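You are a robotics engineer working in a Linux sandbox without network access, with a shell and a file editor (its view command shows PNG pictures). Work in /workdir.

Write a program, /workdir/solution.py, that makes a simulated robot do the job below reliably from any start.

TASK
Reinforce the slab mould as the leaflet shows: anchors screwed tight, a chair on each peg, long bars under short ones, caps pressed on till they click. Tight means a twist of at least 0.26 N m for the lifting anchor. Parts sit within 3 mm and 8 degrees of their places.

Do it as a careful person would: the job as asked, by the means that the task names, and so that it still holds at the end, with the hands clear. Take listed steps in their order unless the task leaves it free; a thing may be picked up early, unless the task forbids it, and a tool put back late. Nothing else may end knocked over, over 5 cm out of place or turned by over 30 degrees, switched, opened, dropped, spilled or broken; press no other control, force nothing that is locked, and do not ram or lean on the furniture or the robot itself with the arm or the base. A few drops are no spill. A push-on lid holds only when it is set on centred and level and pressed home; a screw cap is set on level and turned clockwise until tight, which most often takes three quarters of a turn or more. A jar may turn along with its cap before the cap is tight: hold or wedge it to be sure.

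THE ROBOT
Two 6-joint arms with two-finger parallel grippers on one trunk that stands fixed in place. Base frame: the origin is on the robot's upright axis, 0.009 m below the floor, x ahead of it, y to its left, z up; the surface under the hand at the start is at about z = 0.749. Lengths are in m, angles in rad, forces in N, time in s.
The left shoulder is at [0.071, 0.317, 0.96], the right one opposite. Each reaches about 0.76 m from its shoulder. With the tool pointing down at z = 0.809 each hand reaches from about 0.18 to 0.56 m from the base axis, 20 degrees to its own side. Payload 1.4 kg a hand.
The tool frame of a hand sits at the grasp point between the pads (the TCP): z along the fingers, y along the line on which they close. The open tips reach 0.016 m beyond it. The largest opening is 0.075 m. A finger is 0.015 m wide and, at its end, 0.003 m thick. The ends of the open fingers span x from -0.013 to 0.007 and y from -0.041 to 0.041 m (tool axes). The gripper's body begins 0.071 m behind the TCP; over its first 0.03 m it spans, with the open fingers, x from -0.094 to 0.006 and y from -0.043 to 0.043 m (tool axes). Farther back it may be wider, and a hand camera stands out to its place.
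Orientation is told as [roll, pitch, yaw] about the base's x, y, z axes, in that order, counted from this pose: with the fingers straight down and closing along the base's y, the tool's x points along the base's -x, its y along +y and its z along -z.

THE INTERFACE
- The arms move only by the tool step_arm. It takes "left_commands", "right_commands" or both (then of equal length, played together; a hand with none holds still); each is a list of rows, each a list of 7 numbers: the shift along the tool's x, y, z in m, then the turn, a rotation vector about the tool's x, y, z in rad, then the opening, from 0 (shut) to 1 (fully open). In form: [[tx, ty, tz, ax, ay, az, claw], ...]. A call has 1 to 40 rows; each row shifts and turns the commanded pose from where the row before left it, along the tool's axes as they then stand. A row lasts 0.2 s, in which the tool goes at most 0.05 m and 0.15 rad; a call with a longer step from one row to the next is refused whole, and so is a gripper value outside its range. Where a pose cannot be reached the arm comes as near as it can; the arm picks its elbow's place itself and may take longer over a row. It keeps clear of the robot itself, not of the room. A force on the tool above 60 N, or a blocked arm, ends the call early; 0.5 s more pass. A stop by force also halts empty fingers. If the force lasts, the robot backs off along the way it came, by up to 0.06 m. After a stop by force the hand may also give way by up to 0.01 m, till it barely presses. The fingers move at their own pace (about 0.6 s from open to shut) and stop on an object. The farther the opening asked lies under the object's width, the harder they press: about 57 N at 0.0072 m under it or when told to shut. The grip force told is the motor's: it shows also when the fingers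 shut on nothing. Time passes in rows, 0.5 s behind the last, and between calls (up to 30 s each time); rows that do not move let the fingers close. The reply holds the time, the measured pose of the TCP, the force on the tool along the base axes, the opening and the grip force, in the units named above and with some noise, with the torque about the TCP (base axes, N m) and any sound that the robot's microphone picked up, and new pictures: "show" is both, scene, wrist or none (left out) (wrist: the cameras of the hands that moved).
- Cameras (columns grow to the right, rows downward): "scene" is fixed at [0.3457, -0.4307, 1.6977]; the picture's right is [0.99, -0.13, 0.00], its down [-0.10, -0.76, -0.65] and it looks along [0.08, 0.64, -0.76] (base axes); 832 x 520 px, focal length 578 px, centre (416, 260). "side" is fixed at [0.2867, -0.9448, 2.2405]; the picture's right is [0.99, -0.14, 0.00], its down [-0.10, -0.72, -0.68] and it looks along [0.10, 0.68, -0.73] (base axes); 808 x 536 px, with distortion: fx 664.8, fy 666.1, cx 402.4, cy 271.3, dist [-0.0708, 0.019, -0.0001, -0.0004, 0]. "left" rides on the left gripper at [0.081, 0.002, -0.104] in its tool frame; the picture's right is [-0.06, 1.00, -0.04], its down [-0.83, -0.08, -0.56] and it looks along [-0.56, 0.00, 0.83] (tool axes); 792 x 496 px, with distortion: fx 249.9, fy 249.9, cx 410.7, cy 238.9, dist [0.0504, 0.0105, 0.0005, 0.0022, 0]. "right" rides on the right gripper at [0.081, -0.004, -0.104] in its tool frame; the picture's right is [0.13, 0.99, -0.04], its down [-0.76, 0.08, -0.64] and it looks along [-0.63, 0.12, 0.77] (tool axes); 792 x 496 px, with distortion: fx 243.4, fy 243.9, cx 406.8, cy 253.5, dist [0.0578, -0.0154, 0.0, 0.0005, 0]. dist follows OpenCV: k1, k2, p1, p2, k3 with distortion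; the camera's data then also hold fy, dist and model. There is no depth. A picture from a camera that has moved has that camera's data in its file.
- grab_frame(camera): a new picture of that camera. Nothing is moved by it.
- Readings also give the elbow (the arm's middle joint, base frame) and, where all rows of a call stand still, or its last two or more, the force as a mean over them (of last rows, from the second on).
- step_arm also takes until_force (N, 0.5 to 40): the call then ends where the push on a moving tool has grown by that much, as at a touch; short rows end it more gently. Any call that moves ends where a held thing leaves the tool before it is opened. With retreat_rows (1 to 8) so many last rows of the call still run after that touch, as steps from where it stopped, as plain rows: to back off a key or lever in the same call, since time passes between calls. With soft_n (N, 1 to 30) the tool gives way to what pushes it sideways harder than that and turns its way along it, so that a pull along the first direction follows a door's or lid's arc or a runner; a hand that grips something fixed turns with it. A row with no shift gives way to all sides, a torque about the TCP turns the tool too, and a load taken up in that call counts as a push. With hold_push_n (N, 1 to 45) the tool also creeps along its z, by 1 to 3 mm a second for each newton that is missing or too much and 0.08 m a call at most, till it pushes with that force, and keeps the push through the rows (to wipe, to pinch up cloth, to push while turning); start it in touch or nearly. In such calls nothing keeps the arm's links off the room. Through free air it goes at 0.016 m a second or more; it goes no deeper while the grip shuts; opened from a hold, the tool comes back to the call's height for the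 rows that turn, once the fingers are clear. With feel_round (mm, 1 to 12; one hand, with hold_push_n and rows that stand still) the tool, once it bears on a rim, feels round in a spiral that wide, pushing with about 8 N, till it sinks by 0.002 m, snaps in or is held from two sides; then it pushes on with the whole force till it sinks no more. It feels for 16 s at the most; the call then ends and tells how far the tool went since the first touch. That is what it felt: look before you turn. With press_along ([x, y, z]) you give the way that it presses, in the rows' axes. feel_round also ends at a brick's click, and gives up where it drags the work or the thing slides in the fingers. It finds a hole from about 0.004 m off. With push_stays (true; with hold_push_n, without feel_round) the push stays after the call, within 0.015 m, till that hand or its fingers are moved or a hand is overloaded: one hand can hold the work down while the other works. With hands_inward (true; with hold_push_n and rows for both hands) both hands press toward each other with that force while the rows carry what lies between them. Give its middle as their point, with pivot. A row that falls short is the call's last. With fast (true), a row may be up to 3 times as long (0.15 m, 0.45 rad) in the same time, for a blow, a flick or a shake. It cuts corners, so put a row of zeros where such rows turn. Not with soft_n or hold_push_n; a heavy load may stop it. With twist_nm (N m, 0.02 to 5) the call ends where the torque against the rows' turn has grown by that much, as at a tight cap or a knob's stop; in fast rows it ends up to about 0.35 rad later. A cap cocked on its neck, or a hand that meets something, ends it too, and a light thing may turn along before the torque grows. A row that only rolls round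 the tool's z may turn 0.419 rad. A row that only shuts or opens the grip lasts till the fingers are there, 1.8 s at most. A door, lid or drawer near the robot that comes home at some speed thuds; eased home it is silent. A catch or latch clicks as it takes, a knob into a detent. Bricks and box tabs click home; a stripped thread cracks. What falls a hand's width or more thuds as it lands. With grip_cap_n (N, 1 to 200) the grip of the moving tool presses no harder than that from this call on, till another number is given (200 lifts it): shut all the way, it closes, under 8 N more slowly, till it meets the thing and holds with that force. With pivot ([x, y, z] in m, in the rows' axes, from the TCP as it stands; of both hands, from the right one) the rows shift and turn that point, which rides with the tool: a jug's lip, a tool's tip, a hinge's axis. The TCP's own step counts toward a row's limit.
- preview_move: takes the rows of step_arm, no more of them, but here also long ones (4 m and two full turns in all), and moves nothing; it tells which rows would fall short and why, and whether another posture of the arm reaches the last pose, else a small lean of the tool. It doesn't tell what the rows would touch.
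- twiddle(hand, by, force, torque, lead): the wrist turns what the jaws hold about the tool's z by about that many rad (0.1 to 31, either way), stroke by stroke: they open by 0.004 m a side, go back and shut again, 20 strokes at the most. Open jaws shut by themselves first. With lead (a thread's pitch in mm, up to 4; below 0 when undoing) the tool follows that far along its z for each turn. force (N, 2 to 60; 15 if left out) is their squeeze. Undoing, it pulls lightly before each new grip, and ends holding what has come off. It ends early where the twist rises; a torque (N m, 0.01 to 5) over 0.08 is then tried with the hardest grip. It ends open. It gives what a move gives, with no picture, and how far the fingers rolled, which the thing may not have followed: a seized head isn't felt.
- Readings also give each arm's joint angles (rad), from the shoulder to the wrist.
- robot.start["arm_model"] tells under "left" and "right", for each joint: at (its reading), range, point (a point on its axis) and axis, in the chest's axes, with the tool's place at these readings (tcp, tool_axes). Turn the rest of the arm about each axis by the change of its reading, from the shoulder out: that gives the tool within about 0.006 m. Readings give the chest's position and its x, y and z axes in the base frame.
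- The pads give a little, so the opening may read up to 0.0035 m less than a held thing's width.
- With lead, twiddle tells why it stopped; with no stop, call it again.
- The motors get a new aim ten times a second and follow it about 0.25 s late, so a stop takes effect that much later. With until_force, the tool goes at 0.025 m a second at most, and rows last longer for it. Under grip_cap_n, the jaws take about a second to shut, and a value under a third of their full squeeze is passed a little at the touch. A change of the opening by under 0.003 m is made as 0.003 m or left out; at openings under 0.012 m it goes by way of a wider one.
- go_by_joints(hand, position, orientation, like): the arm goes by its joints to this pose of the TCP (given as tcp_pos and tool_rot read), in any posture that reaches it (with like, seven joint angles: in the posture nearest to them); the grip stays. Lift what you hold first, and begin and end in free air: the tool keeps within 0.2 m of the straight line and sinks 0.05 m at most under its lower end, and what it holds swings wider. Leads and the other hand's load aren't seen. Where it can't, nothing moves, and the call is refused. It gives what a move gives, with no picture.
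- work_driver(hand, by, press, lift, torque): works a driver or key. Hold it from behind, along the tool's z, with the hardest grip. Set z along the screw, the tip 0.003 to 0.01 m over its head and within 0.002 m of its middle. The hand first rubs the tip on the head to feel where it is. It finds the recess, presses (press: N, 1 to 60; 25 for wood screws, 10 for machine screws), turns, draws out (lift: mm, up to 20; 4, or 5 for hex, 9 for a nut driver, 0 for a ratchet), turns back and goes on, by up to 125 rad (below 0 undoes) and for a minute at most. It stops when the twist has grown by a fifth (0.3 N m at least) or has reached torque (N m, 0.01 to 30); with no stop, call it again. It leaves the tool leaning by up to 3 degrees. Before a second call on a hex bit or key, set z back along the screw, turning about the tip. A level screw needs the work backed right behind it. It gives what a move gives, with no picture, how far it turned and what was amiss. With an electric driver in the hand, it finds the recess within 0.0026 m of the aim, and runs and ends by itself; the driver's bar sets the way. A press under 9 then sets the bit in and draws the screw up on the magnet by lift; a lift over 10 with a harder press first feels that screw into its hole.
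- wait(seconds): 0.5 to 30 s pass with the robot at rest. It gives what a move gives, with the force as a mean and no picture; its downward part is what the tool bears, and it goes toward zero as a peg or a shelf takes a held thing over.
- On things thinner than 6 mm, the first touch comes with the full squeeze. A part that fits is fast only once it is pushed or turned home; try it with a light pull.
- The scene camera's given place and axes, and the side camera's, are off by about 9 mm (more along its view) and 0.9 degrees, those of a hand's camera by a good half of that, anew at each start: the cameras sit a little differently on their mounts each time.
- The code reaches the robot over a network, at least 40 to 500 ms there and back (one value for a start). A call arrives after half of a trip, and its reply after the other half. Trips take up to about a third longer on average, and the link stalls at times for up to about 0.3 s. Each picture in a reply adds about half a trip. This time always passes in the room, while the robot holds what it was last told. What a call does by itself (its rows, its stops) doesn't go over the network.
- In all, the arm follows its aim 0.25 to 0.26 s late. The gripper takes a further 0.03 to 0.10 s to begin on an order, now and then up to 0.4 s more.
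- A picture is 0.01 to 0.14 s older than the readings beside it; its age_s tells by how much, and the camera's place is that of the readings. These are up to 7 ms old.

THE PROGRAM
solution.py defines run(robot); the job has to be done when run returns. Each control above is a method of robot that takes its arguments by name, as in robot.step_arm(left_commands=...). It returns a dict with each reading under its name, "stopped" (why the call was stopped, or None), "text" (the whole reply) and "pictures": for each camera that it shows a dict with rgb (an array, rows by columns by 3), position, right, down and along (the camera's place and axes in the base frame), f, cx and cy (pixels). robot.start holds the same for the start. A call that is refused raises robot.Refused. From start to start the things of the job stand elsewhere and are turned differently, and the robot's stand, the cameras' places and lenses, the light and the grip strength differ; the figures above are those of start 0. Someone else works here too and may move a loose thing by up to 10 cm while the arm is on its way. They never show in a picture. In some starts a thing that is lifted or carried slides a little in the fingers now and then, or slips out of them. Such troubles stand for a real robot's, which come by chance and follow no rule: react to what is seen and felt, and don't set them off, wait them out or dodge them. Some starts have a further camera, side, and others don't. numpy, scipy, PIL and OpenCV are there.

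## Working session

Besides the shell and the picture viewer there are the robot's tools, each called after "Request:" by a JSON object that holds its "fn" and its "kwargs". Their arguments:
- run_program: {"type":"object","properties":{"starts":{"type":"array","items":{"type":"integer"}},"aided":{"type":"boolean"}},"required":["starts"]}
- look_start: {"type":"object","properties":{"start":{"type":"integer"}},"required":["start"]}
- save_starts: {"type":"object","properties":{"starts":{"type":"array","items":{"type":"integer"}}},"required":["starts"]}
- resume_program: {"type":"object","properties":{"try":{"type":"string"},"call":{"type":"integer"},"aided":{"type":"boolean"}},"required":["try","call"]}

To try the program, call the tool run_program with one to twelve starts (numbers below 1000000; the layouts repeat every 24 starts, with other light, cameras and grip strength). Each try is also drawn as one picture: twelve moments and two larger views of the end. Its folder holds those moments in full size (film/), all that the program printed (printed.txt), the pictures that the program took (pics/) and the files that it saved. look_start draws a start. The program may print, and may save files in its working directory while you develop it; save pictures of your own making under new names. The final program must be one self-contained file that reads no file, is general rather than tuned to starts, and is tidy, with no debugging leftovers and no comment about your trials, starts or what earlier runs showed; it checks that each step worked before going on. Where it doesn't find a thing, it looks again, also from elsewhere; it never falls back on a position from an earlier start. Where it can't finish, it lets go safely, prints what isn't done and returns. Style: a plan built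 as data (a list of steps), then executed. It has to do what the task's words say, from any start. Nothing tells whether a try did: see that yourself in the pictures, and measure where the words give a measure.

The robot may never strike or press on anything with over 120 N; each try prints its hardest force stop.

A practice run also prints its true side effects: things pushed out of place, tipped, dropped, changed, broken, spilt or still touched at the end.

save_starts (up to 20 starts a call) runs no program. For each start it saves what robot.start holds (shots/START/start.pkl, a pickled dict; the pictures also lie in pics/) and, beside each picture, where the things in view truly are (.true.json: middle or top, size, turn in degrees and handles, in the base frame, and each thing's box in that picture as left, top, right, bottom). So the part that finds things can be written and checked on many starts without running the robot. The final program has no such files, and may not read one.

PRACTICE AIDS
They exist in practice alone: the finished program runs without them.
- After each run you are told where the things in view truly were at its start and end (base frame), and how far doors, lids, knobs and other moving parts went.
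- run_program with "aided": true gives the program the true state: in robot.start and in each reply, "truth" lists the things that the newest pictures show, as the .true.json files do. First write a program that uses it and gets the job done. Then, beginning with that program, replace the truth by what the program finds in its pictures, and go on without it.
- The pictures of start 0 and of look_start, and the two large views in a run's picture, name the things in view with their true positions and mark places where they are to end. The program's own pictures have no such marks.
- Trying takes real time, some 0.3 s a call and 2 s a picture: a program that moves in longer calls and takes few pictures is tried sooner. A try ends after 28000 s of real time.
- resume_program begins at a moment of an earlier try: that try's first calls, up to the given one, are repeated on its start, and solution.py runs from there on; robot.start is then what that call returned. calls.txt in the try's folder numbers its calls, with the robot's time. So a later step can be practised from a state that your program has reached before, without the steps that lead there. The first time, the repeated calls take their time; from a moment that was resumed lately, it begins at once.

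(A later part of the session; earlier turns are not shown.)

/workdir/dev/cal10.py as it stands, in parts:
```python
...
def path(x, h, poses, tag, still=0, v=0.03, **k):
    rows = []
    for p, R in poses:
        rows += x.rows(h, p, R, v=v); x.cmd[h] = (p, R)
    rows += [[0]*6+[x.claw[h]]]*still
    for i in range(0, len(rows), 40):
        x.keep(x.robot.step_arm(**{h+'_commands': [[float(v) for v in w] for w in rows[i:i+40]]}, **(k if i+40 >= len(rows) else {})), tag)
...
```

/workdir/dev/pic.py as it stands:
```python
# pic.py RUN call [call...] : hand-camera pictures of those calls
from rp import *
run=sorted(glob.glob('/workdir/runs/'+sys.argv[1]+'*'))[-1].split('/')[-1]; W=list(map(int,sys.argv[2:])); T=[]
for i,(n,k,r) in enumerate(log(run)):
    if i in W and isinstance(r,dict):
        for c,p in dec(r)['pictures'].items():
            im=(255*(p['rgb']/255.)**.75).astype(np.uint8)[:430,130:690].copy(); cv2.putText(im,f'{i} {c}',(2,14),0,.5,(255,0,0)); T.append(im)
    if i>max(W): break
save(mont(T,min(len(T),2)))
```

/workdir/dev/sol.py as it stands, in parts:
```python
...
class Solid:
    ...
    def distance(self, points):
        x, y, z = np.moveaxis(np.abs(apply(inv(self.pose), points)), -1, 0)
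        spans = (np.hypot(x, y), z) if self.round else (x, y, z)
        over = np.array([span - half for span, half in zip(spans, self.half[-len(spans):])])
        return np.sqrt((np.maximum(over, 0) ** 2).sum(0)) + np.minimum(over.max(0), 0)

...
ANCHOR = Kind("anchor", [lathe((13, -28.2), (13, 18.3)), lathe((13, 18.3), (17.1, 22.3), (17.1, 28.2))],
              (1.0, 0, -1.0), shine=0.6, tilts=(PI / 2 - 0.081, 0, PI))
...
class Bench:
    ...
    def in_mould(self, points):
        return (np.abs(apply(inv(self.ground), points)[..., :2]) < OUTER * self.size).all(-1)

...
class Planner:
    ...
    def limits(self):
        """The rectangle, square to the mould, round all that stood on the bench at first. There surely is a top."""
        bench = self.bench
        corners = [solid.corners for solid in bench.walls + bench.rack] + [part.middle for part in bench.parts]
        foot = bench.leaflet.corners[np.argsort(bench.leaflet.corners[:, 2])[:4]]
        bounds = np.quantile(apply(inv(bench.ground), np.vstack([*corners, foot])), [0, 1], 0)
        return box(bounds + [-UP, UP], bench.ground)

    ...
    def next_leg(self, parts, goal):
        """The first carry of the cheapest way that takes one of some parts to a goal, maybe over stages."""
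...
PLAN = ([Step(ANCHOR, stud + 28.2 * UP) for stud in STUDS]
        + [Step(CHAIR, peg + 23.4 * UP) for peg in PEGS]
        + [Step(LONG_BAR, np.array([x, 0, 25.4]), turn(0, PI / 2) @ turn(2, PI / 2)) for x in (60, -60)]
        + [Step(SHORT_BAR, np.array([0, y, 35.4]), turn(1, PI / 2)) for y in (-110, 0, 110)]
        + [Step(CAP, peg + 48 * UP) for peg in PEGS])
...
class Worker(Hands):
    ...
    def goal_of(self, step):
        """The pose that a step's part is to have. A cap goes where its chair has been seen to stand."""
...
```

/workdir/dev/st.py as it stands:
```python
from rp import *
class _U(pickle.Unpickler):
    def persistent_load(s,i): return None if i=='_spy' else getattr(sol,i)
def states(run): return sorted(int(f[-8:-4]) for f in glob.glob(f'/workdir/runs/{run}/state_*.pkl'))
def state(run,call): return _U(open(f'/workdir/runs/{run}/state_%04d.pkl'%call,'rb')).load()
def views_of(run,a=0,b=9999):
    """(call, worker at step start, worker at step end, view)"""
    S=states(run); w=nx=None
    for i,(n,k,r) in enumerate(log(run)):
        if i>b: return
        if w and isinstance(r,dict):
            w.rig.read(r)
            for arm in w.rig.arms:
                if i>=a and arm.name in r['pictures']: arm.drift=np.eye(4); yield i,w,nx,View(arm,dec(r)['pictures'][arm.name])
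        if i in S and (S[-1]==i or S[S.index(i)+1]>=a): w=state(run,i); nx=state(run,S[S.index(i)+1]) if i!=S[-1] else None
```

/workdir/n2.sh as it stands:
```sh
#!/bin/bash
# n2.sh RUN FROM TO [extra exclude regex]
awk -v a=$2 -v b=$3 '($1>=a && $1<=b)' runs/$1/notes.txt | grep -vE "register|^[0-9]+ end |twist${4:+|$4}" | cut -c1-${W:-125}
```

View /workdir/v/a.png

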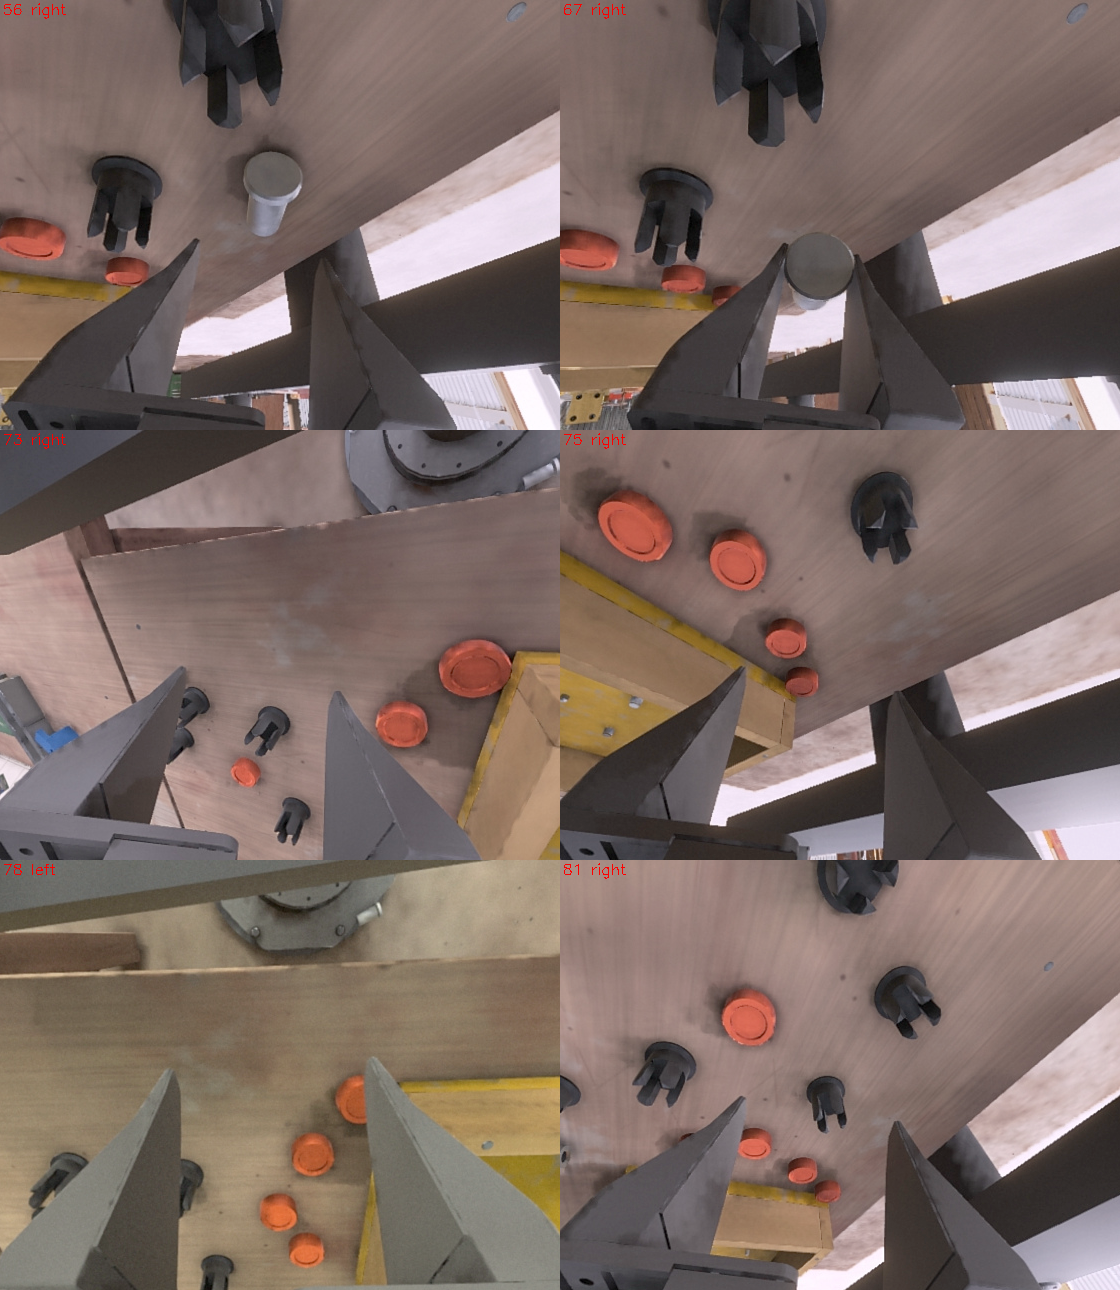

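```bash
cd /workdir/dev; cat > t95.py <<'E'
from st import *
import re,collections
tot=collections.Counter()
for d in sorted(glob.glob('/workdir/runs/*')):
    r=d.split('/')[-1]
    if int(r[:3])<28 or not os.path.exists(d+'/notes.txt'): continue
    L=[l.split() for l in open(d+'/notes.txt')]
    take=None; kind=None; drop=-99; held=False; npick=0
    for j,l in enumerate(L):
        if len(l)<2 or not l[0].isdigit(): continue
        if l[1]=='STEP': kind=l[3]
        if l[1]=='DROP': drop=int(l[0])
        if l[1]=='take': take=(int(l[0]),float(l[2])); held=False
        if l[1]=='hold' and not held and take: held=True; npick+=1; tot[kind,take[1]>30 if kind=='anchor' else '']+=1
        if 'left the tool' in ' '.join(l) and int(l[0])-drop>4:
            nxt=next((' '.join(m) for m in L[j:] if len(m)>1 and m[1] in('LEG',)),'')
            print(r,l[0],kind,take and (int(l[0])-take[0],take[1]),'row',l[6],'pick',npick,'|',nxt[:60])
print(tot)
E
python3 t95.py
```

```text
028_start263 153 anchor (4, 32.66) row 20 pick 3 | 
028_start269 43 anchor (3, 25.61) row 3 pick 0 | 48 LEG right 2.97 False [0.502 -0.314 0.748] [0.308 0.038 0.
036_start316 158 anchor (1, 33.88) row 6 pick 2 | 166 LEG right 5.07 False [0.252 -0.227 0.764] [0.221 -0.411 
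037_start326 85 anchor (1, 25.21) row 7 pick 1 | 87 LEG right 8.80 False [0.444 -0.183 0.761] [0.376 0.039 0.
039_start338 693 short (3, 8.9) row 5 pick 19 | 701 LEG left 3.66 False [0.412 0.488 0.753] [0.374 0.164 0.8
039_start354 232 anchor (3, 33.89) row 36 pick 5 | 278 LEG left 1.18 True [0.423 0.145 0.785] [0.502 0.175 0.78
039_start354 288 anchor (1, 33.89) row 7 pick 5 | 296 LEG left 4.14 False [0.433 0.182 0.773] [0.365 0.533 0.7
039_start354 499 chair (3, 30.82) row 6 pick 12 | 537 LEG left inf True [0.799 -0.243 0.761] [0.44 0.021 0.781
039_start354 594 chair (1, 30.5) row 7 pick 14 | 605 LEG left inf True [0.389 -0.289 0.756] [0.44 0.021 0.781
039_start357 293 anchor (1, 33.82) row 7 pick 3 | 303 LEG right 4.08 False [0.309 -0.355 0.757] [0.434 0.023 0
039_start357 331 anchor (1, 34.35) row 6 pick 4 | 575 LEG left 1.29 True [0.425 0.027 0.789] [0.506 0.102 0.78
040_start361 339 chair (6, 30.87) row 1 pick 7 | 352 LEG left 2.28 True [0.437 0.105 0.788] [0.441 0.132 0.78
040_start364 488 long (3, 9.13) row 13 pick 12 | 520 LEG right 3.85 True [0.611 -0.027 0.84] [0.585 -0.194 0.
042_start393 66 anchor (3, 34.19) row 28 pick 1 | 76 LEG right 1.18 True [0.309 -0.185 0.793] [0.387 -0.317 0.
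042_start398 187 anchor (1, 25.51) row 7 pick 3 | 195 LEG right 10.23 False [0.44 -0.186 0.761] [0.576 -0.314 
042_start398 604 short (1, 9.1) row 7 pick 16 | 612 LEG left 1.76 True [0.512 0.388 0.766] [0.469 0.172 0.80
044_start357 195 anchor (3, 34.54) row 20 pick 3 | 205 LEG right 4.10 False [0.348 -0.289 0.757] [0.506 0.144 0
044_start357 624 short (1, 8.64) row 7 pick 17 | 632 LEG left 1.85 True [0.545 0.365 0.763] [0.496 0.051 0.79
044_start402 647 short (3, 9.21) row 10 pick 20 | 655 LEG left 3.03 True [0.524 0.496 0.758] [0.496 0.019 0.79
044_start402 666 short (3, 8.89) row 4 pick 21 | 674 LEG left 3.53 True [0.524 0.496 0.758] [0.496 0.019 0.79
044_start402 693 short (8, 9.21) row 10 pick 22 | 701 LEG left 4.35 True [0.525 0.497 0.758] [0.496 0.019 0.79
044_start402 712 short (3, 9.21) row 10 pick 23 | 722 LEG left 4.72 False [0.525 0.496 0.76] [0.434 -0.001 0.8
044_start402 733 short (3, 9.21) row 12 pick 24 | 758 LEG left 5.53 False [0.512 0.453 0.758] [0.402 0.033 0.8
044_start404 104 anchor (3, 34.02) row 32 pick 2 | 117 LEG left 5.32 False [0.403 0.036 0.783] [0.495 -0.006 0.
045_start402 656 short (9, 9.21) row 10 pick 0 | 664 LEG left 3.03 True [0.524 0.497 0.758] [0.496 0.019 0.79
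045_start402 681 short (9, 8.89) row 4 pick 0 | 689 LEG left 3.51 True [0.524 0.496 0.758] [0.496 0.019 0.79
046_start402 670 short (26, 9.21) row the pick 0 | 675 LEG left 1.34 True [0.524 0.496 0.76] [0.496 0.019 0.792
052_start405 560 short (1, 8.85) row 7 pick 15 | 598 LEG right 1.35 True [0.421 -0.07 0.825] [0.477 -0.051 0.
052_start407 228 anchor (3, 34.51) row 5 pick 5 | 243 LEG left 4.15 False [0.416 0.012 0.777] [0.409 0.026 0.7
052_start407 271 anchor (1, 34.32) row 7 pick 6 | 286 LEG left 4.73 False [0.366 0.051 0.778] [0.41 0.156 0.79
052_start409 282 anchor (1, 33.84) row 7 pick 7 | 302 LEG left 1.19 True [0.308 0.194 0.792] [0.398 0.309 0.79
052_start412 63 anchor (1, 34.25) row 7 pick 0 | 71 LEG right 3.95 False [0.179 -0.479 0.763] [0.399 -0.447 0
053_start412 88 anchor (1, 34.02) row 7 pick 1 | 96 LEG left 5.55 False [0.208 0.638 0.762] [0.559 0.222 0.78
053_start414 69 anchor (3, 33.78) row 31 pick 1 | 105 LEG right 5.34 False [0.646 -0.052 0.748] [0.259 -0.268 
Counter({('chair', ''): 511, ('cap', ''): 382, ('short', ''): 277, ('anchor', True): 266, ('long', ''): 181, ('anchor', False): 126})
```

```bash
cd /workdir/dev; cat > t96.py <<'E'
from st import *
import re,collections
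for d in sorted(glob.glob('/workdir/runs/*')):
    r=d.split('/')[-1]
    if int(r[:3])<36 or not os.path.exists(d+'/notes.txt'): continue
    L=[l.replace('[',' ').replace(']',' ').split() for l in open(d+'/notes.txt')]
    take=None; kind=None; k=0; out=[]; drop=-99
    for j,l in enumerate(L):
        if len(l)<2 or not l[0].isdigit(): continue
        if l[1]=='STEP': kind=l[3]
        if l[1]=='DROP': drop=int(l[0])
        if l[1]=='take': take=(int(l[0]),float(l[2])); k=0
        if l[1]=='hold' and take:
            v=np.array(l[5:11],float); k+=1
            if float(l[3])>0.55 and (norm(v[:3])>(3.5 if k==1 else 1.8) or k>1 and norm(v[3:])>90): out.append('%s %s%.0f k%d m%s %s'%(l[0],kind[:3],take[1],k,l[3],np.round(v).astype(int).tolist()))
        if 'left the tool' in ' '.join(l) and int(l[0])-drop>4: out.append('%s SLIP %s'%(l[0],kind[:3]))
    if any('SLIP' in o or ' k1 ' not in o for o in out): print(r,' | '.join(out).replace(', ',',')[:420])
E
python3 t96.py
```

```text
036_start312 59 anc34 k1 m0.99 [-2,0,3,-10,41,-7] | 62 anc34 k2 m0.84 [3,0,-4,10,-41,6]
036_start313 193 anc25 k3 m0.88 [-2,0,1,13,-5,11] | 623 cap38 k2 m0.96 [3,0,-3,8,-58,0]
036_start314 65 anc25 k3 m0.77 [-2,0,1,-5,-12,-4] | 598 lon9 k1 m0.81 [0,-1,6,0,-33,-4] | 879 cap38 k2 m0.92 [2,0,-2,2,2,0]
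036_start315 712 cap38 k2 m0.90 [1,0,-2,-14,9,0]
036_start316 158 SLIP anc | 524 lon9 k1 m0.76 [0,0,4,0,-57,-1] | 529 lon9 k3 m0.76 [0,0,3,0,-9,0]
036_start317 70 anc26 k3 m0.78 [-2,0,2,-7,12,-6]
036_start319 182 anc25 k2 m0.81 [-2,0,1,1,-38,1]
036_start321 170 anc34 k3 m0.91 [0,1,3,-22,-14,-44] | 183 anc26 k1 m0.98 [-4,0,3,3,-10,3] | 185 anc26 k2 m0.98 [4,0,-5,-6,18,-6] | 190 anc26 k4 m0.81 [-2,0,3,-5,-25,-4] | 454 lon9 k3 m0.81 [0,0,3,0,-25,1] | 477 sho9 k1 m0.91 [1,0,4,0,-35,3]
036_start322 504 sho9 k2 m0.87 [-2,0,0,0,17,2] | 531 sho9 k2 m0.87 [-3,0,0,0,28,3]
037_start324 85 anc25 k2 m0.88 [2,0,-2,5,59,7] | 199 anc25 k2 m0.97 [2,0,-2,0,24,0] | 678 cap39 k2 m0.91 [1,0,-2,-14,-24,0] | 818 cap39 k2 m0.86 [-2,0,2,-10,-14,-5]
037_start325 64 anc26 k1 m0.98 [-3,0,3,10,-1,9] | 398 cha28 k2 m0.72 [-3,0,0,63,105,168] | 403 cha28 k4 m0.83 [0,0,-1,52,30,115] | 423 lon9 k1 m0.81 [1,0,6,4,-116,15] | 425 lon9 k2 m0.83 [1,1,3,-3,63,-12] | 505 sho9 k1 m0.83 [1,0,4,2,-56,8] | 557 sho9 k1 m0.85 [1,0,5,2,-125,7] | 684 cap38 k2 m0.89 [2,0,-2,-3,-63,0] | 718 cap38 k2 m0.92 [3,0,-3,-4,-55,-1]
037_start326 85 SLIP anc | 222 anc25 k2 m0.86 [2,0,-2,20,-33,21]
037_start327 230 anc34 k3 m0.88 [-1,0,5,-6,88,-7] | 699 cap38 k2 m0.94 [2,0,-2,-2,-29,0]
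037_start328 84 anc34 k2 m0.98 [3,0,-3,3,-18,2] | 87 anc34 k3 m0.89 [-1,0,3,0,-8,0] | 199 anc30 k2 m0.67 [-2,0,3,-25,-16,-11] | 202 anc30 k3 m0.76 [2,-1,-2,47,26,22] | 220 anc25 k2 m0.80 [0,0,2,-4,64,-19] | 223 anc25 k3 m0.92 [0,0,2,4,92,7] | 242 anc25 k1 m0.95 [-4,0,4,7,-34,6] | 244 anc25 k2 m0.82 [3,0,-3,-14,18,-12]
037_start329 68 anc34 k2 m0.95 [1,0,-3,9,11,6] | 639 cap38 k1 m0.97 [3,0,-3,1,-12,0]
037_start330 86 anc34 k3 m0.70 [-2,0,3,-14,2,-10] | 148 anc34 k1 m0.83 [2,0,-3,-1,6,-1] | 735 anc34 k2 m0.62 [2,0,18,0,-543,0] | 738 anc34 k3 m0.85 [1,0,0,0,-153,2] | 762 anc25 k3 m0.72 [-2,0,3,9,24,8] | 990 cha29 k1 m0.86 [-2,1,3,152,13,136]
037_start331 61 anc26 k1 m0.97 [-4,0,3,-9,5,-8] | 63 anc26 k2 m0.89 [2,0,-2,16,4,14] | 171 anc34 k2 m0.97 [-1,0,3,7,-35,0] | 551 cap38 k2 m0.94 [2,0,-2,10,-49,0] | 1088 cap38 k2 m0.89 [3,0,-3,-15,-22,0]
037_start332 84 anc34 k2 m0.97 [2,0,-3,12,-35,7]
037_start334 186 anc26 k3 m0.83 [-2,0,2,-13,-16,-11] | 201 anc34 k1 m0.90 [0,0,4,0,-42,0] | 593 cap39 k2 m0.95 [2,0,-2,-5,-49,0] | 622 cap39 k2 m0.92 [2,0,-2,2,-64,0] | 680 cap39 k2 m0.93 [2,0,-3,-1,-74,0] | 809 cap38 k2 m0.90 [1,0,-2,6,-13,0]
037_start335 196 anc35 k2 m0.98 [-1,4,0,49,56,-131]
038_start332 423 cha9 k2 m0.87 [-1,0,-3,1,111,4] | 477 cha33 k2 m0.88 [-1,0,1,-62,89,-185] | 513 cha9 k1 m0.91 [1,0,4,0,-41,0] | 531 cha9 k3 m0.82 [1,0,6,-1,-131,-7] | 962 cha31 k14 m0.92 [1,0,-2,13,122,33] | 1166 cha31 k8 m0.96 [0,0,0,-10,102,-8]
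039_start338 691 sho9 k1 m0.89 [0,0,5,0,-62,-2] | 693 SLIP sho | 710 sho9 k1 m0.86 [0,0,5,0,-70,-4] | 733 sho9 k3 m0.70 [2,0,3,0,-18,0] | 917 cap38 k3 m0.79 [2,0,-2,-4,-46,0]
039_start339 298 anc34 k3 m0.76 [-4,1,4,0,-16,4] | 998 cap39 k1 m0.96 [-3,0,-2,0,-16,0]
039_start343 180 anc25 k2 m0.96 [4,0,-5,22,28,19] | 447 cha31 k1 m0.90 [-3,1,2,-34,11,68] | 760 cap38 k2 m0.94 [2,0,-2,5,-29,0] | 794 cap38 k2 m0.86 [2,0,-1,11,-71,0] | 862 cap38 k1 m0.96 [0,0,-4,-8,-27,-1] | 864 cap38 k2 m0.96 [3,0,-3,-3,39,-1]
039_start354 87 anc25 k2 m0.98 [2,0,-1,-10,-46,-9] | 232 SLIP anc | 288 SLIP anc | 497 cha31 k1 m0.81 [-4,2,3,-119,57,-90] | 499 SLIP cha | 578 cha30 k4 m0.92 [0,-1,0,-20,-80,-62] | 594 SLIP cha | 1270 cha31 k1 m0.91 [1,0,4,7,114,24]
039_start356 99 anc25 k2 m0.93 [2,0,-1,18,2,15] | 1022 cap39 k2 m0.90 [2,0,-2,-16,-50,0]
039_start357 84 anc26 k1 m0.80 [-1,0,5,13,105,15] | 293 SLIP anc | 331 SLIP anc | 889 lon9 k1 m0.85 [0,0,4,0,-96,-7] | 1016 sho9 k1 m0.90 [-3,0,2,0,-52,-2]
040_start360 81 anc25 k2 m0.92 [2,0,-2,-9,-8,-8] | 212 anc34 k2 m0.93 [-1,0,5,2,-20,0] | 472 lon9 k2 m0.83 [0,0,4,0,-90,-5] | 580 sho9 k1 m0.92 [1,0,4,0,-39,-2] | 739 cap39 k2 m0.92 [3,0,-2,-11,-38,0]
040_start361 67 anc34 k2 m0.98 [2,0,-2,-6,-19,-4] | 339 SLIP cha | 524 sho9 k2 m0.74 [1,0,2,-1,-15,-6] | 554 sho9 k1 m0.94 [1,0,4,0,-30,-3] | 913 cap38 k2 m0.87 [2,0,-2,2,3,1]
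040_start364 488 SLIP lon | 535 lon10 k1 m0.74 [1,0,4,0,-71,1] | 586 lon9 k1 m0.76 [0,0,4,1,-115,11] | 666 sho9 k2 m0.78 [-4,0,4,-29,-548,2] | 671 sho9 k4 m0.78 [-6,0,2,-20,-540,2] | 679 sho9 k7 m0.85 [-5,0,1,-22,-544,2] | 699 sho9 k1 m0.84 [1,0,4,1,-34,5] | 730 sho9 k1 m0.73 [1,0,4,0,-40,2] | 879 cap38 k2 m0.94 [2,0,-2,-13,-38,0]
040_start365 65 anc26 k2 m0.96 [1,0,-2,-22,-50,-18] | 482 sho9 k2 m0.70 [1,0,2,-1,-20,-5]
040_start368 240 anc26 k3 m0.60 [2,0,1,0,-121,-2] | 254 anc25 k1 m0.82 [-3,0,4,21,-23,18]
040_start371 555 lon9 k1 m0.77 [-3,-1,13,-1,-148,-7] | 1012 cha9 k3 m0.85 [0,0,-1,0,93,1] | 1808 sho9 k1 m0.88 [-4,0,2,-3,-73,-12] | 1998 cap39 k2 m0.95 [2,0,-2,-12,-20,0]
040_start378 86 anc25 k2 m0.98 [2,0,-2,15,-4,13] | 194 anc25 k2 m0.96 [2,0,-3,-6,11,-5] | 197 anc25 k3 m0.74 [-2,0,2,19,-8,16] | 233 anc34 k2 m0.92 [-1,0,3,5,-25,0] | 712 cha9 k2 m0.66 [1,0,3,0,-18,0] | 1441 cha31 k1 m0.98 [-1,0,4,-26,-214,9] | 1481 cha31 k1 m0.97 [-1,0,3,6,103,1] | 1501 cha31 k1 m0.94 [0,0,4,42,-74,-3] | 1573 lon9 k1 m0.83 [0,-1,4,-1,-68,-10] | 1664 sho9 k2 m0.75 [-1,0,0,0,-149,-1] | 1728 sho9 k2 m0.85 [-1,0,3,4
042_start393 66 SLIP anc | 193 anc25 k1 m0.94 [-5,0,4,6,-6,5] | 196 anc25 k2 m0.98 [4,0,-5,-6,24,-5] | 199 anc25 k3 m0.87 [2,0,2,2,-72,2] | 202 anc25 k4 m0.90 [-1,0,1,14,-11,14] | 571 cap38 k2 m0.92 [2,0,-1,-6,-68,0] | 602 cap38 k2 m0.95 [2,0,-2,9,-50,0] | 680 cap38 k2 m0.89 [3,0,-3,0,-32,0]
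042_start394 64 anc34 k2 m0.73 [-1,0,2,-1,-114,2] | 767 cap38 k2 m0.82 [2,0,-3,2,183,1]
042_start395 85 anc34 k2 m0.95 [2,0,-2,4,-18,3] | 207 anc34 k2 m0.94 [2,0,-2,-11,-25,-7] | 210 anc34 k3 m0.84 [-2,0,3,5,-15,3]
042_start398 68 anc26 k3 m0.64 [3,0,1,2,-204,6] | 72 anc26 k4 m0.97 [-3,0,0,1,196,-7] | 94 anc25 k2 m0.81 [2,0,-1,33,4,33] | 187 SLIP anc | 381 cha31 k1 m0.94 [-4,0,-3,0,-23,8] | 604 SLIP sho | 807 cap38 k2 m0.92 [2,0,-2,-6,-115,0]
042_start399 637 cap38 k2 m0.87 [2,1,-2,-6,-62,0] | 670 cap38 k2 m0.89 [2,0,-1,-6,-27,0] | 713 cap38 k2 m0.79 [2,0,-2,1,-30,0] | 746 cap38 k2 m0.84 [2,0,-3,9,132,3] | 864 cap38 k2 m0.86 [1,1,-1,0,-89,0]
044_start314 68 anc25 k3 m0.70 [-2,0,1,-8,-36,-6] | 227 anc25 k3 m0.78 [2,0,3,8,138,2]
044_start357 62 anc25 k1 m0.77 [-2,0,3,15,18,13] | 64 anc25 k2 m0.80 [2,-1,-4,-22,8,-18] | 195 SLIP anc | 624 SLIP sho | 856 cap38 k2 m0.92 [2,0,-2,9,-20,0]
044_start397 72 anc35 k2 m0.86 [2,1,-2,7,16,0] | 613 cap39 k2 m0.94 [2,0,-2,-10,-51,0] | 645 cap39 k2 m0.95 [2,0,-2,0,-52,0] | 681 cap39 k1 m0.97 [2,0,-3,-7,-11,0] | 815 cap39 k2 m0.92 [2,0,-2,-8,-28,0]
044_start401 68 anc34 k2 m0.98 [2,0,-2,14,3,15] | 163 anc34 k2 m0.80 [0,0,4,-7,96,-9]
044_start402 487 cha30 k1 m0.80 [-2,-2,3,-38,-17,-21] | 647 SLIP sho | 666 SLIP sho | 693 SLIP sho | 712 SLIP sho | 733 SLIP sho
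044_start403 61 anc26 k1 m0.97 [-3,0,3,3,23,3] | 63 anc26 k2 m0.86 [2,0,-2,12,-9,10] | 281 cha31 k2 m0.80 [0,0,-1,4,67,107]
044_start404 104 SLIP anc | 491 cha9 k3 m0.88 [-4,0,-9,-4,290,-28] | 497 cha9 k5 m0.69 [2,1,4,15,-79,28] | 1286 cap39 k1 m0.89 [3,0,-2,-12,-17,-3] | 1419 cap39 k2 m0.85 [2,0,-2,-2,-8,0]
045_start402 656 SLIP sho | 681 SLIP sho
046_start402 670 SLIP sho
052_start405 62 anc25 k2 m0.80 [1,0,-2,-12,24,-10] | 82 anc34 k2 m0.97 [-2,0,2,0,-42,0] | 191 anc33 k1 m0.83 [-2,1,3,-9,34,45] | 560 SLIP sho
052_start406 72 anc34 k3 m0.79 [-2,0,3,6,-22,7] | 107 anc26 k2 m0.98 [1,0,-2,-5,13,-4] | 110 anc26 k3 m0.84 [-2,0,3,-5,-21,-4] | 448 cha31 k1 m0.94 [-5,0,-2,4,6,5] | 944 cap39 k2 m0.91 [1,0,-2,3,-14,0]
052_start407 208 anc26 k3 m0.63 [2,0,-2,0,38,10] | 228 SLIP anc | 257 anc34 k3 m0.83 [-1,0,2,2,18,2] | 271 SLIP anc
052_start408 82 anc34 k2 m0.71 [2,0,0,11,11,10] | 956 cap39 k1 m0.94 [3,0,-3,-8,2,-1]
052_start409 67 anc34 k2 m0.97 [2,0,-4,-7,-2,-5] | 70 anc34 k3 m0.87 [0,0,3,2,32,1] | 282 SLIP anc | 752 cap39 k2 m0.88 [3,0,-2,15,-58,0]
052_start412 63 SLIP anc | 680 lon9 k1 m0.84 [1,-2,4,7,-172,12] | 685 lon9 k3 m0.71 [0,0,2,0,-150,-4]
052_start414 576 cha31 k3 m0.71 [-3,0,3,-5,99,7] | 919 cap38 k2 m0.92 [2,0,-2,16,-15,0] | 1065 cap39 k2 m0.69 [1,0,-1,57,856,28] | 1067 cap39 k3 m0.73 [1,0,-2,12,39,-6] | 1129 cap39 k5 m0.65 [0,0,5,-9,168,21] | 1178 cap39 k9 m0.87 [-2,0,2,-4,-16,4]
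053_start408 182 anc25 k3 m0.70 [1,0,4,6,191,-33] | 920 cap38 k2 m0.94 [2,0,-2,-13,-38,0]
053_start409 71 anc34 k2 m0.96 [2,0,-4,-7,-6,-5] | 74 anc34 k3 m0.85 [0,0,2,0,37,0] | 202 anc25 k2 m0.96 [2,0,-2,-7,-1,-6]
053_start410 64 anc25 k2 m0.91 [2,0,-2,-5,14,-4] | 67 anc25 k3 m0.64 [-2,0,3,-5,-15,-4] | 235 anc34 k3 m0.97 [-1,0,2,3,-5,3]
053_start412 88 SLIP anc
053_start413 65 anc26 k2 m0.98 [2,0,-1,-4,-31,-4] | 164 anc26 k3 m0.64 [-2,0,1,1,-63,0]
053_start414 69 SLIP anc | 157 anc25 k1 m0.64 [-4,0,4,1,-58,1]
053_start415 186 anc34 k3 m0.86 [-2,0,3,-4,-22,-3] | 1098 cap39 k2 m0.89 [2,0,-2,-5,-21,-1]
```

```bash
cd /workdir && for s in 408 409 410 413 415; do echo == $s; grep -E "DROP |TROUBLE|ODD|PUSH|ASIDE|CRASH|SHOVE|AWAY| STEP (8|9|1[0-9]) |held thing|heard" runs/053_start$s/notes.txt | grep -v "snap" | awk '/STEP 8/{f=1} f' | sed -e 's/; the commanded.*//' -e 's/ mm cpu.*//' -e 's/TEXT step_arm//' -e 's/TROUBLE the//' | cut -c1-62 | head -42 | paste -sd'|' ; done
```

```text
== 408
479 STEP 8 long bar at 60, 0|541 STEP 9 long bar at -60, 0|553 DROP long bar [4.3 -7.2 76.4]|555  long bar is not where it was |636 STEP 10 short bar at 0, -110|664 STEP 11 short bar at 0, 0|691 STEP 12 short bar at 0, 110|702 DROP short bar [-3.5 6.7 67.5]|704  short bar is not where it was |716  short bar is not where it was |771 STEP 13 cap at 60, 0|827 STEP 14 cap at 60, -110|861 STEP 15 cap at 60, 110|900 STEP 16 cap at -60, 0|953 STEP 17 cap at -60, -110|964 DROP cap [26.7 -25.9 67.5]|966  cap is not where it was |982 PUSH 2.51 left [0.421 0.254 0.779] [-0.1 0.7 1.6 0.8 -0.1 |1057 STEP 18 cap at -60, 110|1057 PUSH 6.56 left [0.628 0.293 0.756] [0.1 1.3 0.5 1.2 0.0 -|1077 PUSH 3.67 left [0.636 0.27 0.756] [-0.233 1.3 0.677 0.775
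== 409
458 STEP 8 long bar at 60, 0|469 DROP long bar [-0.6 -4.6 85.7]|471  long bar is not where it was |526 STEP 9 long bar at -60, 0|551 STEP 10 short bar at 0, -110|578 STEP 11 short bar at 0, 0|589 DROP short bar [0.9 -1.9 78.3]|591  short bar is not where it was |641 STEP 12 short bar at 0, 110|691 STEP 13 cap at 60, 0|723 STEP 14 cap at 60, -110|758 STEP 15 cap at 60, 110|768  cap is held so that it can't be put there |768 AWAY 0.54 [-0.033 0.037 0.999 0.437 -0.054 0.752]|791 DROP cap [7.9 -34.8 53.2]|793  cap is not where it was |812 PUSH 2.03 left [0.483 0.274 0.773] [-0.1 0.9 1.3 1.1 0.4 -|882 STEP 16 cap at -60, 0|912 STEP 17 cap at -60, -110|948 STEP 18 cap at -60, 110|948 PUSH 6.40 right [0.185 0.175 0.75] [1.2 1.1 1.0 0.915 0.27|970 PUSH 5.44 left [0.191 0.207 0.75] [-0.5 0.1 2.6 0.4 -0.3 1|991 PUSH 2.06 left [0.203 0.293 0.75] [-0.2 0.1 2.7 0.5 -0.1 1|1015 PUSH 0.89 left [0.216 0.384 0.75] [0.6 0.1 2.6 0.4 0.1 -0|1038  left hand was stopped: it fell short 
== 410
495 STEP 8 long bar at 60, 0|506 DROP long bar [-17.5 -9.0 66.5]|508  long bar is not where it was |541  chair is not where it was |594 STEP 8 long bar at 60, 0|594 ODD 1.91 left [0.476 0.04 0.773] [-0.571 0.999 1.1 0.974 -|645 STEP 9 long bar at -60, 0|645 ODD 2.67 left [0.405 0.251 0.753] [-0.1 0.6 2.0 0.6 -0.1 -|732 STEP 10 short bar at 0, -110|761 STEP 11 short bar at 0, 0|773 DROP short bar [12.7 47.6 61.5]|775  short bar is not where it was |875 STEP 12 short bar at 0, 110|939 STEP 13 cap at 60, 0|980 STEP 14 cap at 60, -110|1023 STEP 15 cap at 60, 110|1039 DROP cap [-9.8 -45.2 53.6]|1041  cap is not where it was |1069 ODD 2.20 left [0.47 0.14 0.787] [-0.588 0.823 1.5 0.799 0|1093 ODD 0.54 left [0.544 0.472 0.767] [0.433 1.1 0.987 0.963 |1175  cap does not go into its seat |1228  cap does not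 go into its seat |1286  cap does not go into its seat 
== 413
442 STEP 8 long bar at 60, 0|454 DROP long bar [-19.8 -8.1 76.3]|456  long bar is not where it was |494  chair is not where it was |546 STEP 8 long bar at 60, 0|546 ODD 1.57 left [0.421 -0.015 0.763] [-0.74 0.914 1.3 0.816 |604 STEP 9 long bar at -60, 0|750 STEP 10 short bar at 0, -110|803 STEP 11 short bar at 0, 0|832 STEP 12 short bar at 0, 110|843 DROP short bar [4.6 7.2 69.7]|845  short bar is not where it was |901 STEP 13 cap at 60, 0|940 STEP 14 cap at 60, -110|971 STEP 15 cap at 60, 110|1006 STEP 16 cap at -60, 0|1041 STEP 17 cap at -60, -110|1053 DROP cap [39.4 -7.0 59.0]|1055  cap is not where it was |1077 ODD 2.41 right [0.389 -0.129 0.767] [0.5 0.5 2.1 0.3 -0.2|1099 AWAY 6.98 [-0 -0 -1.0 0.55 -0.311 0.745]|1101  heard: pop, pop|1102  right hand has met something |1102 AWAY 7.01 [-0 -0 -1.0 0.465 -0.368 0.746]|1112 ODD 2.06 right [0.465 -0.368 0.746] [0.105 1.2 1.1 1.2 -0|1122 AWAY 5.60 [0.359 0.933 -0.038 0.583 -0.395 0.759]|1134  cap has moved |1205  cap does not go into its seat |1225  cap is not where it was |1242 PUSH 8.07 left [0.493 0.072 0.766] [-0.551 1.1 0.95 1.0 -|1279 ODD 5.27 left [0.48 0.089 0.77] [-0.4 0.6 2.1 -0.3 -0.0 -|1305  fingers don't get round the cap |1306 PUSH 6.97 left [0.481 0.088 0.767] [-0.478 0.81 1.4 0.593
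== 415
516 STEP 8 long bar at 60, 0|545 STEP 9 long bar at -60, 0|557 DROP long bar [-2.8 8.6 56.2]|559  long bar is not where it was |611 STEP 10 short bar at 0, -110|637 STEP 11 short bar at 0, 0|649 DROP short bar [-0.5 11.4 72.3]|651  short bar is not where it was |751 STEP 12 short bar at 0, 110|801 STEP 13 cap at 60, 0|837 STEP 14 cap at 60, -110|872 STEP 15 cap at 60, 110|905 STEP 16 cap at -60, 0|916 DROP cap [-2.7 -38.2 61.5]|918  cap is not where it was |930 ODD 5.74 left [0.341 0.324 0.771] [-0.1 0.3 2.3 0.4 0.3 -0|950 AWAY 7.04 [-0 0 -1.0 0.524 0.087 0.751]|1035 STEP 17 cap at -60, -110|1077 STEP 18 cap at -60, 110|1077 ODD 0.96 left [0.562 0.18 0.75] [-0.407 1.2 0.816 1.1 0.2
```

```bash
cd /workdir && W=130 ./n2.sh 053_start408 976 1030 | head -40; W=130 ./n2.sh 053_start409 810 850 | head -30; W=130 ./n2.sh 053_start413 1077 1103 | head -30; cd dev; python3 pic.py 053_start408 $(awk '$2=="sight" && $1>=982 && $1<1030{print $1}' ../runs/053_start408/notes.txt); cp ../v/a.png ../v/b.png;  python3 pic.py 053_start409 $(awk '$2=="sight" && $1>=812 && $1<850{print $1}' ../runs/053_start409/notes.txt); python3 -c "
import cv2,numpy as np
a,b=cv2.imread('../v/b.png'),cv2.imread('../v/a.png'); cv2.imwrite('../v/a.png',np.vstack([a[:430],b[:430]]))"
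```

```text
976 search [] []
982 inspect cap 0.75 280 [-0.1 0.1 0.0 -0.5 -22.5 0.0]
982 LEG left inf True [0.421 0.254 0.779] [0.378 0.282 0.822]
982 PUSH 2.51 left [0.421 0.254 0.779] [-0.1 0.7 1.6 0.8 -0.1 -0.4] [0.004 0.03 -0]
984 sight cap 0.79 124 [0.183 0.078 -0.02 -0 0 -0]
985 servo 0.00 [0.2 -1.7 0.2 -2.6 1.2 -2.0] [-3.5 0.1 0.3]
986 servo 0.00 [-0.0 -0.3 -0.2 2.1 2.6 -0.7] [0.5 -0.4 1.5]
987 servo 0.00 [0.5 -0.0 -1.9 -1.3 -0.3 0.1] [-0.1 0.2 0.6]
988 servo 0.00 [-1.2 0.5 -1.2 1.5 5.3 0.2] [2.1 -0.9 -2.7]
989 servo 0.00 [-0.7 0.3 -1.1 0.4 2.6 0.2] [-0.2 -0.7 -0.9]
990 servo 0.00 [2.6 0.5 4.1 -1.2 -19.5 0.2] [2.0 -0.7 1.7]
991 servo 0.00 [0.8 0.8 1.3 -0.2 -5.0 0.4] [2.0 0.0 0.1]
992 servo 3.60 [-0.3 0.9 0.5 0.3 2.3 -0.1] [-1.6 0.6 5.2]
993 drag [4.2 29.7 -0.0] [2.4 30.4 0.9]
1001 search [] []
1007 inspect cap 0.84 206 [-0.1 0.3 0.0 -6.5 -7.9 -0.0]
1007 LEG left 3.87 True [0.422 0.281 0.779] [0.378 0.282 0.822]
1009 sight cap 0.90 70 [-0.176 -0.184 0.005 0 -0 -0]
1015 inspect cap 0.79 240 [-0.3 -0.4 -0.4 1.6 -8.8 0.1]
1018 servo 0.00 [-0.6 -0.2 1.7 4.9 -0.3 -4.7] [1.7 -0.1 1.9]
1019 servo 0.00 [-0.5 -0.1 1.6 4.8 1.5 -4.8] [0.9 -0.1 2.2]
1020 servo 0.00 [-0.0 -1.4 -0.8 -3.4 2.5 1.1] [-1.4 0 1.4]
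1021 servo 0.00 [0.2 -1.2 -1.2 -2.1 0.9 1.1] [2.1 -0.5 -1.2]
1022 servo 0.00 [-0.2 -1.0 -0.6 -2.1 0.3 1.5] [3.0 0.2 0.2]
1023 servo 0.00 [-0.2 -0.0 -0.9 -2.0 -0.6 2.0] [1.3 -0.3 -0.5]
1024 servo 0.00 [1.3 0.4 1.5 -0.6 -9.3 -0.8] [-2.1 0.6 1.9]
1025 servo 0.00 [-0.7 0.4 -1.3 -0.6 3.9 0.6] [-0.3 -0.6 0.9]
1026 take 38.63
1027 hold 41.70 0.56 122 [0.1 -0.0 -0.2 -0.4 -7.5 -0.0]
1029 hold 41.70 0.71 127 [0.6 -0.0 -0.2 0.4 -9.3 0.0]
1030 servo 0.00 [-0.9 1.7 0.1 -0.1 3.2 6.5] [-1.6 0.1 0.7]
812 inspect short bar 0.74 407 [-0.0 -0.4 -0.2 -1.8 -16.1 -2.1]
812 SITS short bar [0.0 -0.3 -0.6 0.0 -3.7 -0.3]
812 LEG left inf True [0.483 0.274 0.773] [0.466 0.359 0.814]
812 PUSH 2.03 left [0.483 0.274 0.773] [-0.1 0.9 1.3 1.1 0.4 -1.7] [-0.019 0.023 -0]
814 sight cap 0.80 74 [-0.347 0.335 -0.005 -0 0 -0]
815 servo 0.00 [-0.3 1.4 0.3 -2.0 0.0 1.6] [1.5 -0.7 0.6]
816 servo 0.00 [0.6 0.6 0.2 -1.8 -1.7 2.7] [0.3 0 0.8]
817 servo 0.00 [0.241 -0.132 -0.096 0.174 1.1 -0.311] [0.4 0.9 0.7]
818 servo 0.00 [-1.1 0.0 -1.8 0.6 3.9 0.4] [0.9 -0.1 0.1]
819 servo 0.00 [-0.0 -0.1 1.1 0.5 3.1 0.4] [-2.6 -0.2 -1.5]
820 servo 0.00 [1.9 -0.2 3.3 -1.0 -9.2 0.4] [1.6 -1.2 1.9]
821 servo 0.00 [-1.2 0.2 -0.1 -0.1 -2.1 0.4] [0.5 0.5 1.4]
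822 servo 3.60 [-0.5 -0.3 0.6 -1.9 1.5 0.7] [-4.2 0.6 4.7]
823 drag [-18.7 23.4 -0.0] [-20.5 23.6 -0.5]
831 search [] [('cap', 0.23), ('cap', 0.21), ('cap', 0.18)]
837 inspect cap 0.77 248 [-0.2 -0.3 -0.1 -4.3 -3.5 0.0]
843 inspect short bar 0.88 433 [0.0 0.3 -1.4 1.1 10.1 0.2]
843 SITS short bar [0.0 -0.1 -2.0 0.0 6.4 -0.1]
843 LEG left 2.56 True [0.464 0.297 0.772] [0.466 0.359 0.814]
845 sight cap 0.71 76 [-0.234 0.751 0.002 0 0 0]
846 servo 0.00 [-0.5 0.1 0.6 -4.7 -0.0 0.7] [0.6 -0.1 1.6]
847 servo 0.00 [-0.4 0.7 0.4 -0.7 3.9 0.3] [-1.6 0.6 2.4]
848 servo 0.00 [-0.631 0.646 -0.16 -0.722 -1.3 0.046] [-1.9 -0.1 1.1]
849 servo 0.00 [0.586 -0.121 -0.046 -0.608 -1.2 -0.226] [0.6 0 1.0]
850 servo 0.00 [0.8 -0.1 0.4 -0.6 -3.2 -0.2] [-0.2 0.5 1.6]
1077 face -0.97 0.22 0.53
1077 face -0.81 0.21 0.57
1077 inspect cap 0.56 226 [1.3 -0.4 -2.9 10.3 4.6 -0.4]
1077 LEG left inf True [0.389 -0.129 0.767] [0.349 -0.125 0.807]
1077 ODD 2.41 right [0.389 -0.129 0.767] [0.5 0.5 2.1 0.3 -0.2 0.6] [0 0 0]
1080 sight cap 0.93 48 [-0.844 -0.047 0.01 0 0 -0]
1088 face -0.94 0.22 0.45
1088 face -0.88 0.20 0.58
1088 inspect cap 0.52 220 [-0.3 -0.6 -0.3 -2.6 5.3 0.1]
1091 servo 0.00 [0.6 -0.6 -0.7 4.0 6.1 -0.3] [1.4 0.2 1.0]
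1092 servo 0.00 [-0.486 -0.167 -0.529 1.5 1.1 1.3] [0.0 -0.2 1.6]
1093 servo 0.00 [-0.3 -0.1 -0.1 1.6 0.7 1.6] [-0.6 -0.3 2.5]
1094 servo 0.00 [-1.0 -1.5 0.1 -5.8 3.6 -3.4] [-1.4 -1.5 -0.9]
1095 servo 0.00 [0.3 -0.6 -0.0 -1.6 -2.6 -1.6] [-1.5 -0.7 1.2]
1096 servo 0.00 [0.6 -0.3 0.0 -1.3 -2.0 -1.4] [0 -0.1 0.4]
1097 servo 0.00 [0.3 -0.5 0.3 -1.2 -2.0 -1.4] [-1.5 -1.3 2.6]
1098 take 38.59
1099 hold 40.00 0.65 79 [0.2 0.1 0.0 0.8 3.1 -0.3]
1099 LEG right inf True None [0.349 -0.125 0.807]
1099 AWAY 6.98 [-0 -0 -1.0 0.55 -0.311 0.745]
1101 TEXT step_arm heard: pop, pop
1101 hold 40.00 0.80 100 [0.0 -0.1 0.1 -0.3 11.5 0.1]
1102 servo 0.00 [-76.5 76.0 37.3 276.4 270.1 161.6] [-8.3 7.3 24.2]
1102 TROUBLE the right hand has met something 
1102 LEG right inf True None [0.349 -0.125 0.807]
1102 AWAY 7.01 [-0 -0 -1.0 0.465 -0.368 0.746]
```

View /workdir/v/a.png

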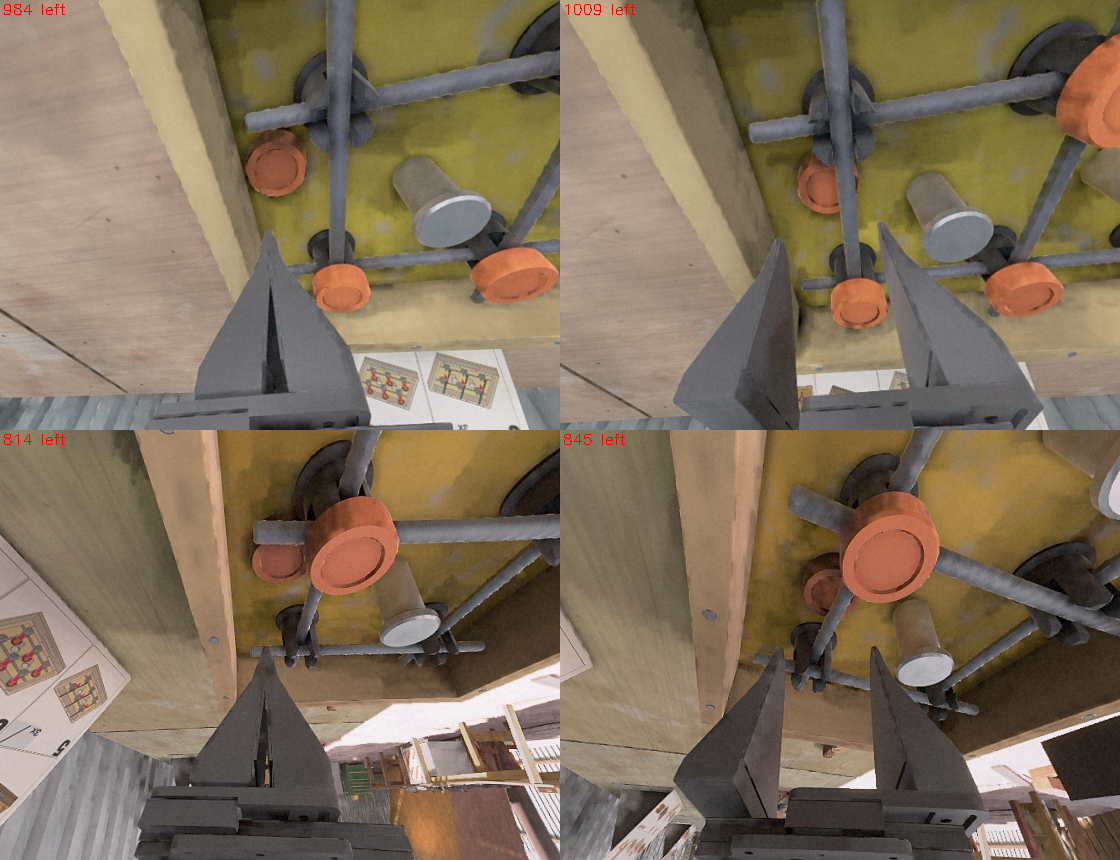

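```bash
cd /workdir/dev; nproc; cat > t97.py <<'E'
from st import *
from multiprocessing import Pool
R='036_start312 052_start409 053_start410 039_start339 052_start412 053_start412 053_start413 053_start414 053_start415 040_start368 042_start393 042_start394 042_start395 042_start396 037_start325 042_start397 042_start398 042_start399 042_start400 044_start401 044_start402 044_start403 044_start404 052_start405 052_start406 052_start407'.split()
def f(a):
    r,k=a; S=states(r)
    if len(S)<=k: return ''
    w=state(r,S[k]); w.planner.origins=[]; w.planner.failed=[]; b=w.bench; t=time.process_time()
    parts=[p for p in b.loose if p.kind is ANCHOR]
    if not parts: return ''
    goal=w.goal_of(PLAN[k]); leg=w.planner.next_leg(parts,goal)
    p=leg.target[:3,3]
    return '%s/%d %.1f %s %.0fs'%(r[-3:],k,leg.cost,'goal' if leg.target is goal else 'M' if b.in_mould(p) else 'out%.0f'%(-w.planner.limits.distance(p)*100),time.process_time()-t)
if __name__=='__main__':
    with Pool(4) as p: print(' | '.join(x for x in p.map(f,[(r,k) for r in R for k in (0,1)]) if x))
E
export OMP_NUM_THREADS=1 OPENBLAS_NUM_THREADS=1; time python3 t97.py
```

```text
2
312/0 3.1 out4 1s | 312/1 4.6 M 7s | 409/0 3.2 M 1s | 409/1 7.1 M 8s | 410/0 3.4 out2 1s | 410/1 inf goal 0s | 339/0 5.3 out8 8s | 412/0 3.9 M 1s | 412/1 4.5 M 1s | 412/0 5.3 out3 3s | 412/1 inf goal 0s | 413/0 3.1 out6 1s | 413/1 3.8 out9 1s | 414/0 5.0 out3 4s | 415/0 4.3 out6 1s | 415/1 4.3 out5 7s | 368/0 inf goal 0s | 368/1 inf goal 0s | 393/0 5.1 M 1s | 393/1 inf goal 0s | 394/0 4.2 M 1s | 394/1 4.3 M 1s | 395/0 5.0 M 7s | 395/1 8.4 out7 7s | 396/0 4.8 M 2s | 396/1 inf goal 0s | 325/0 3.0 out6 1s | 325/1 4.4 M 7s | 397/0 inf goal 0s | 397/1 inf goal 0s | 398/0 4.5 M 8s | 398/1 inf goal 7s | 399/0 4.8 M 6s | 399/1 15.4 out7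 6s | 400/0 5.3 M 8s | 400/1 inf goal 0s | 401/0 4.1 out5 1s | 401/1 4.8 out3 1s | 402/0 6.0 out4 7s | 402/1 5.0 out16 6s | 403/0 3.1 M 1s | 403/1 3.0 out4 1s | 404/0 5.4 out11 6s | 404/1 11.1 M 6s | 405/0 3.4 out10 1s | 405/1 inf goal 0s | 406/0 4.1 out15 1s | 406/1 5.7 out6 7s | 407/0 4.7 M 1s | 407/1 inf goal 0s
real	1m18.891s
user	2m31.996s
sys	0m0.943s
```

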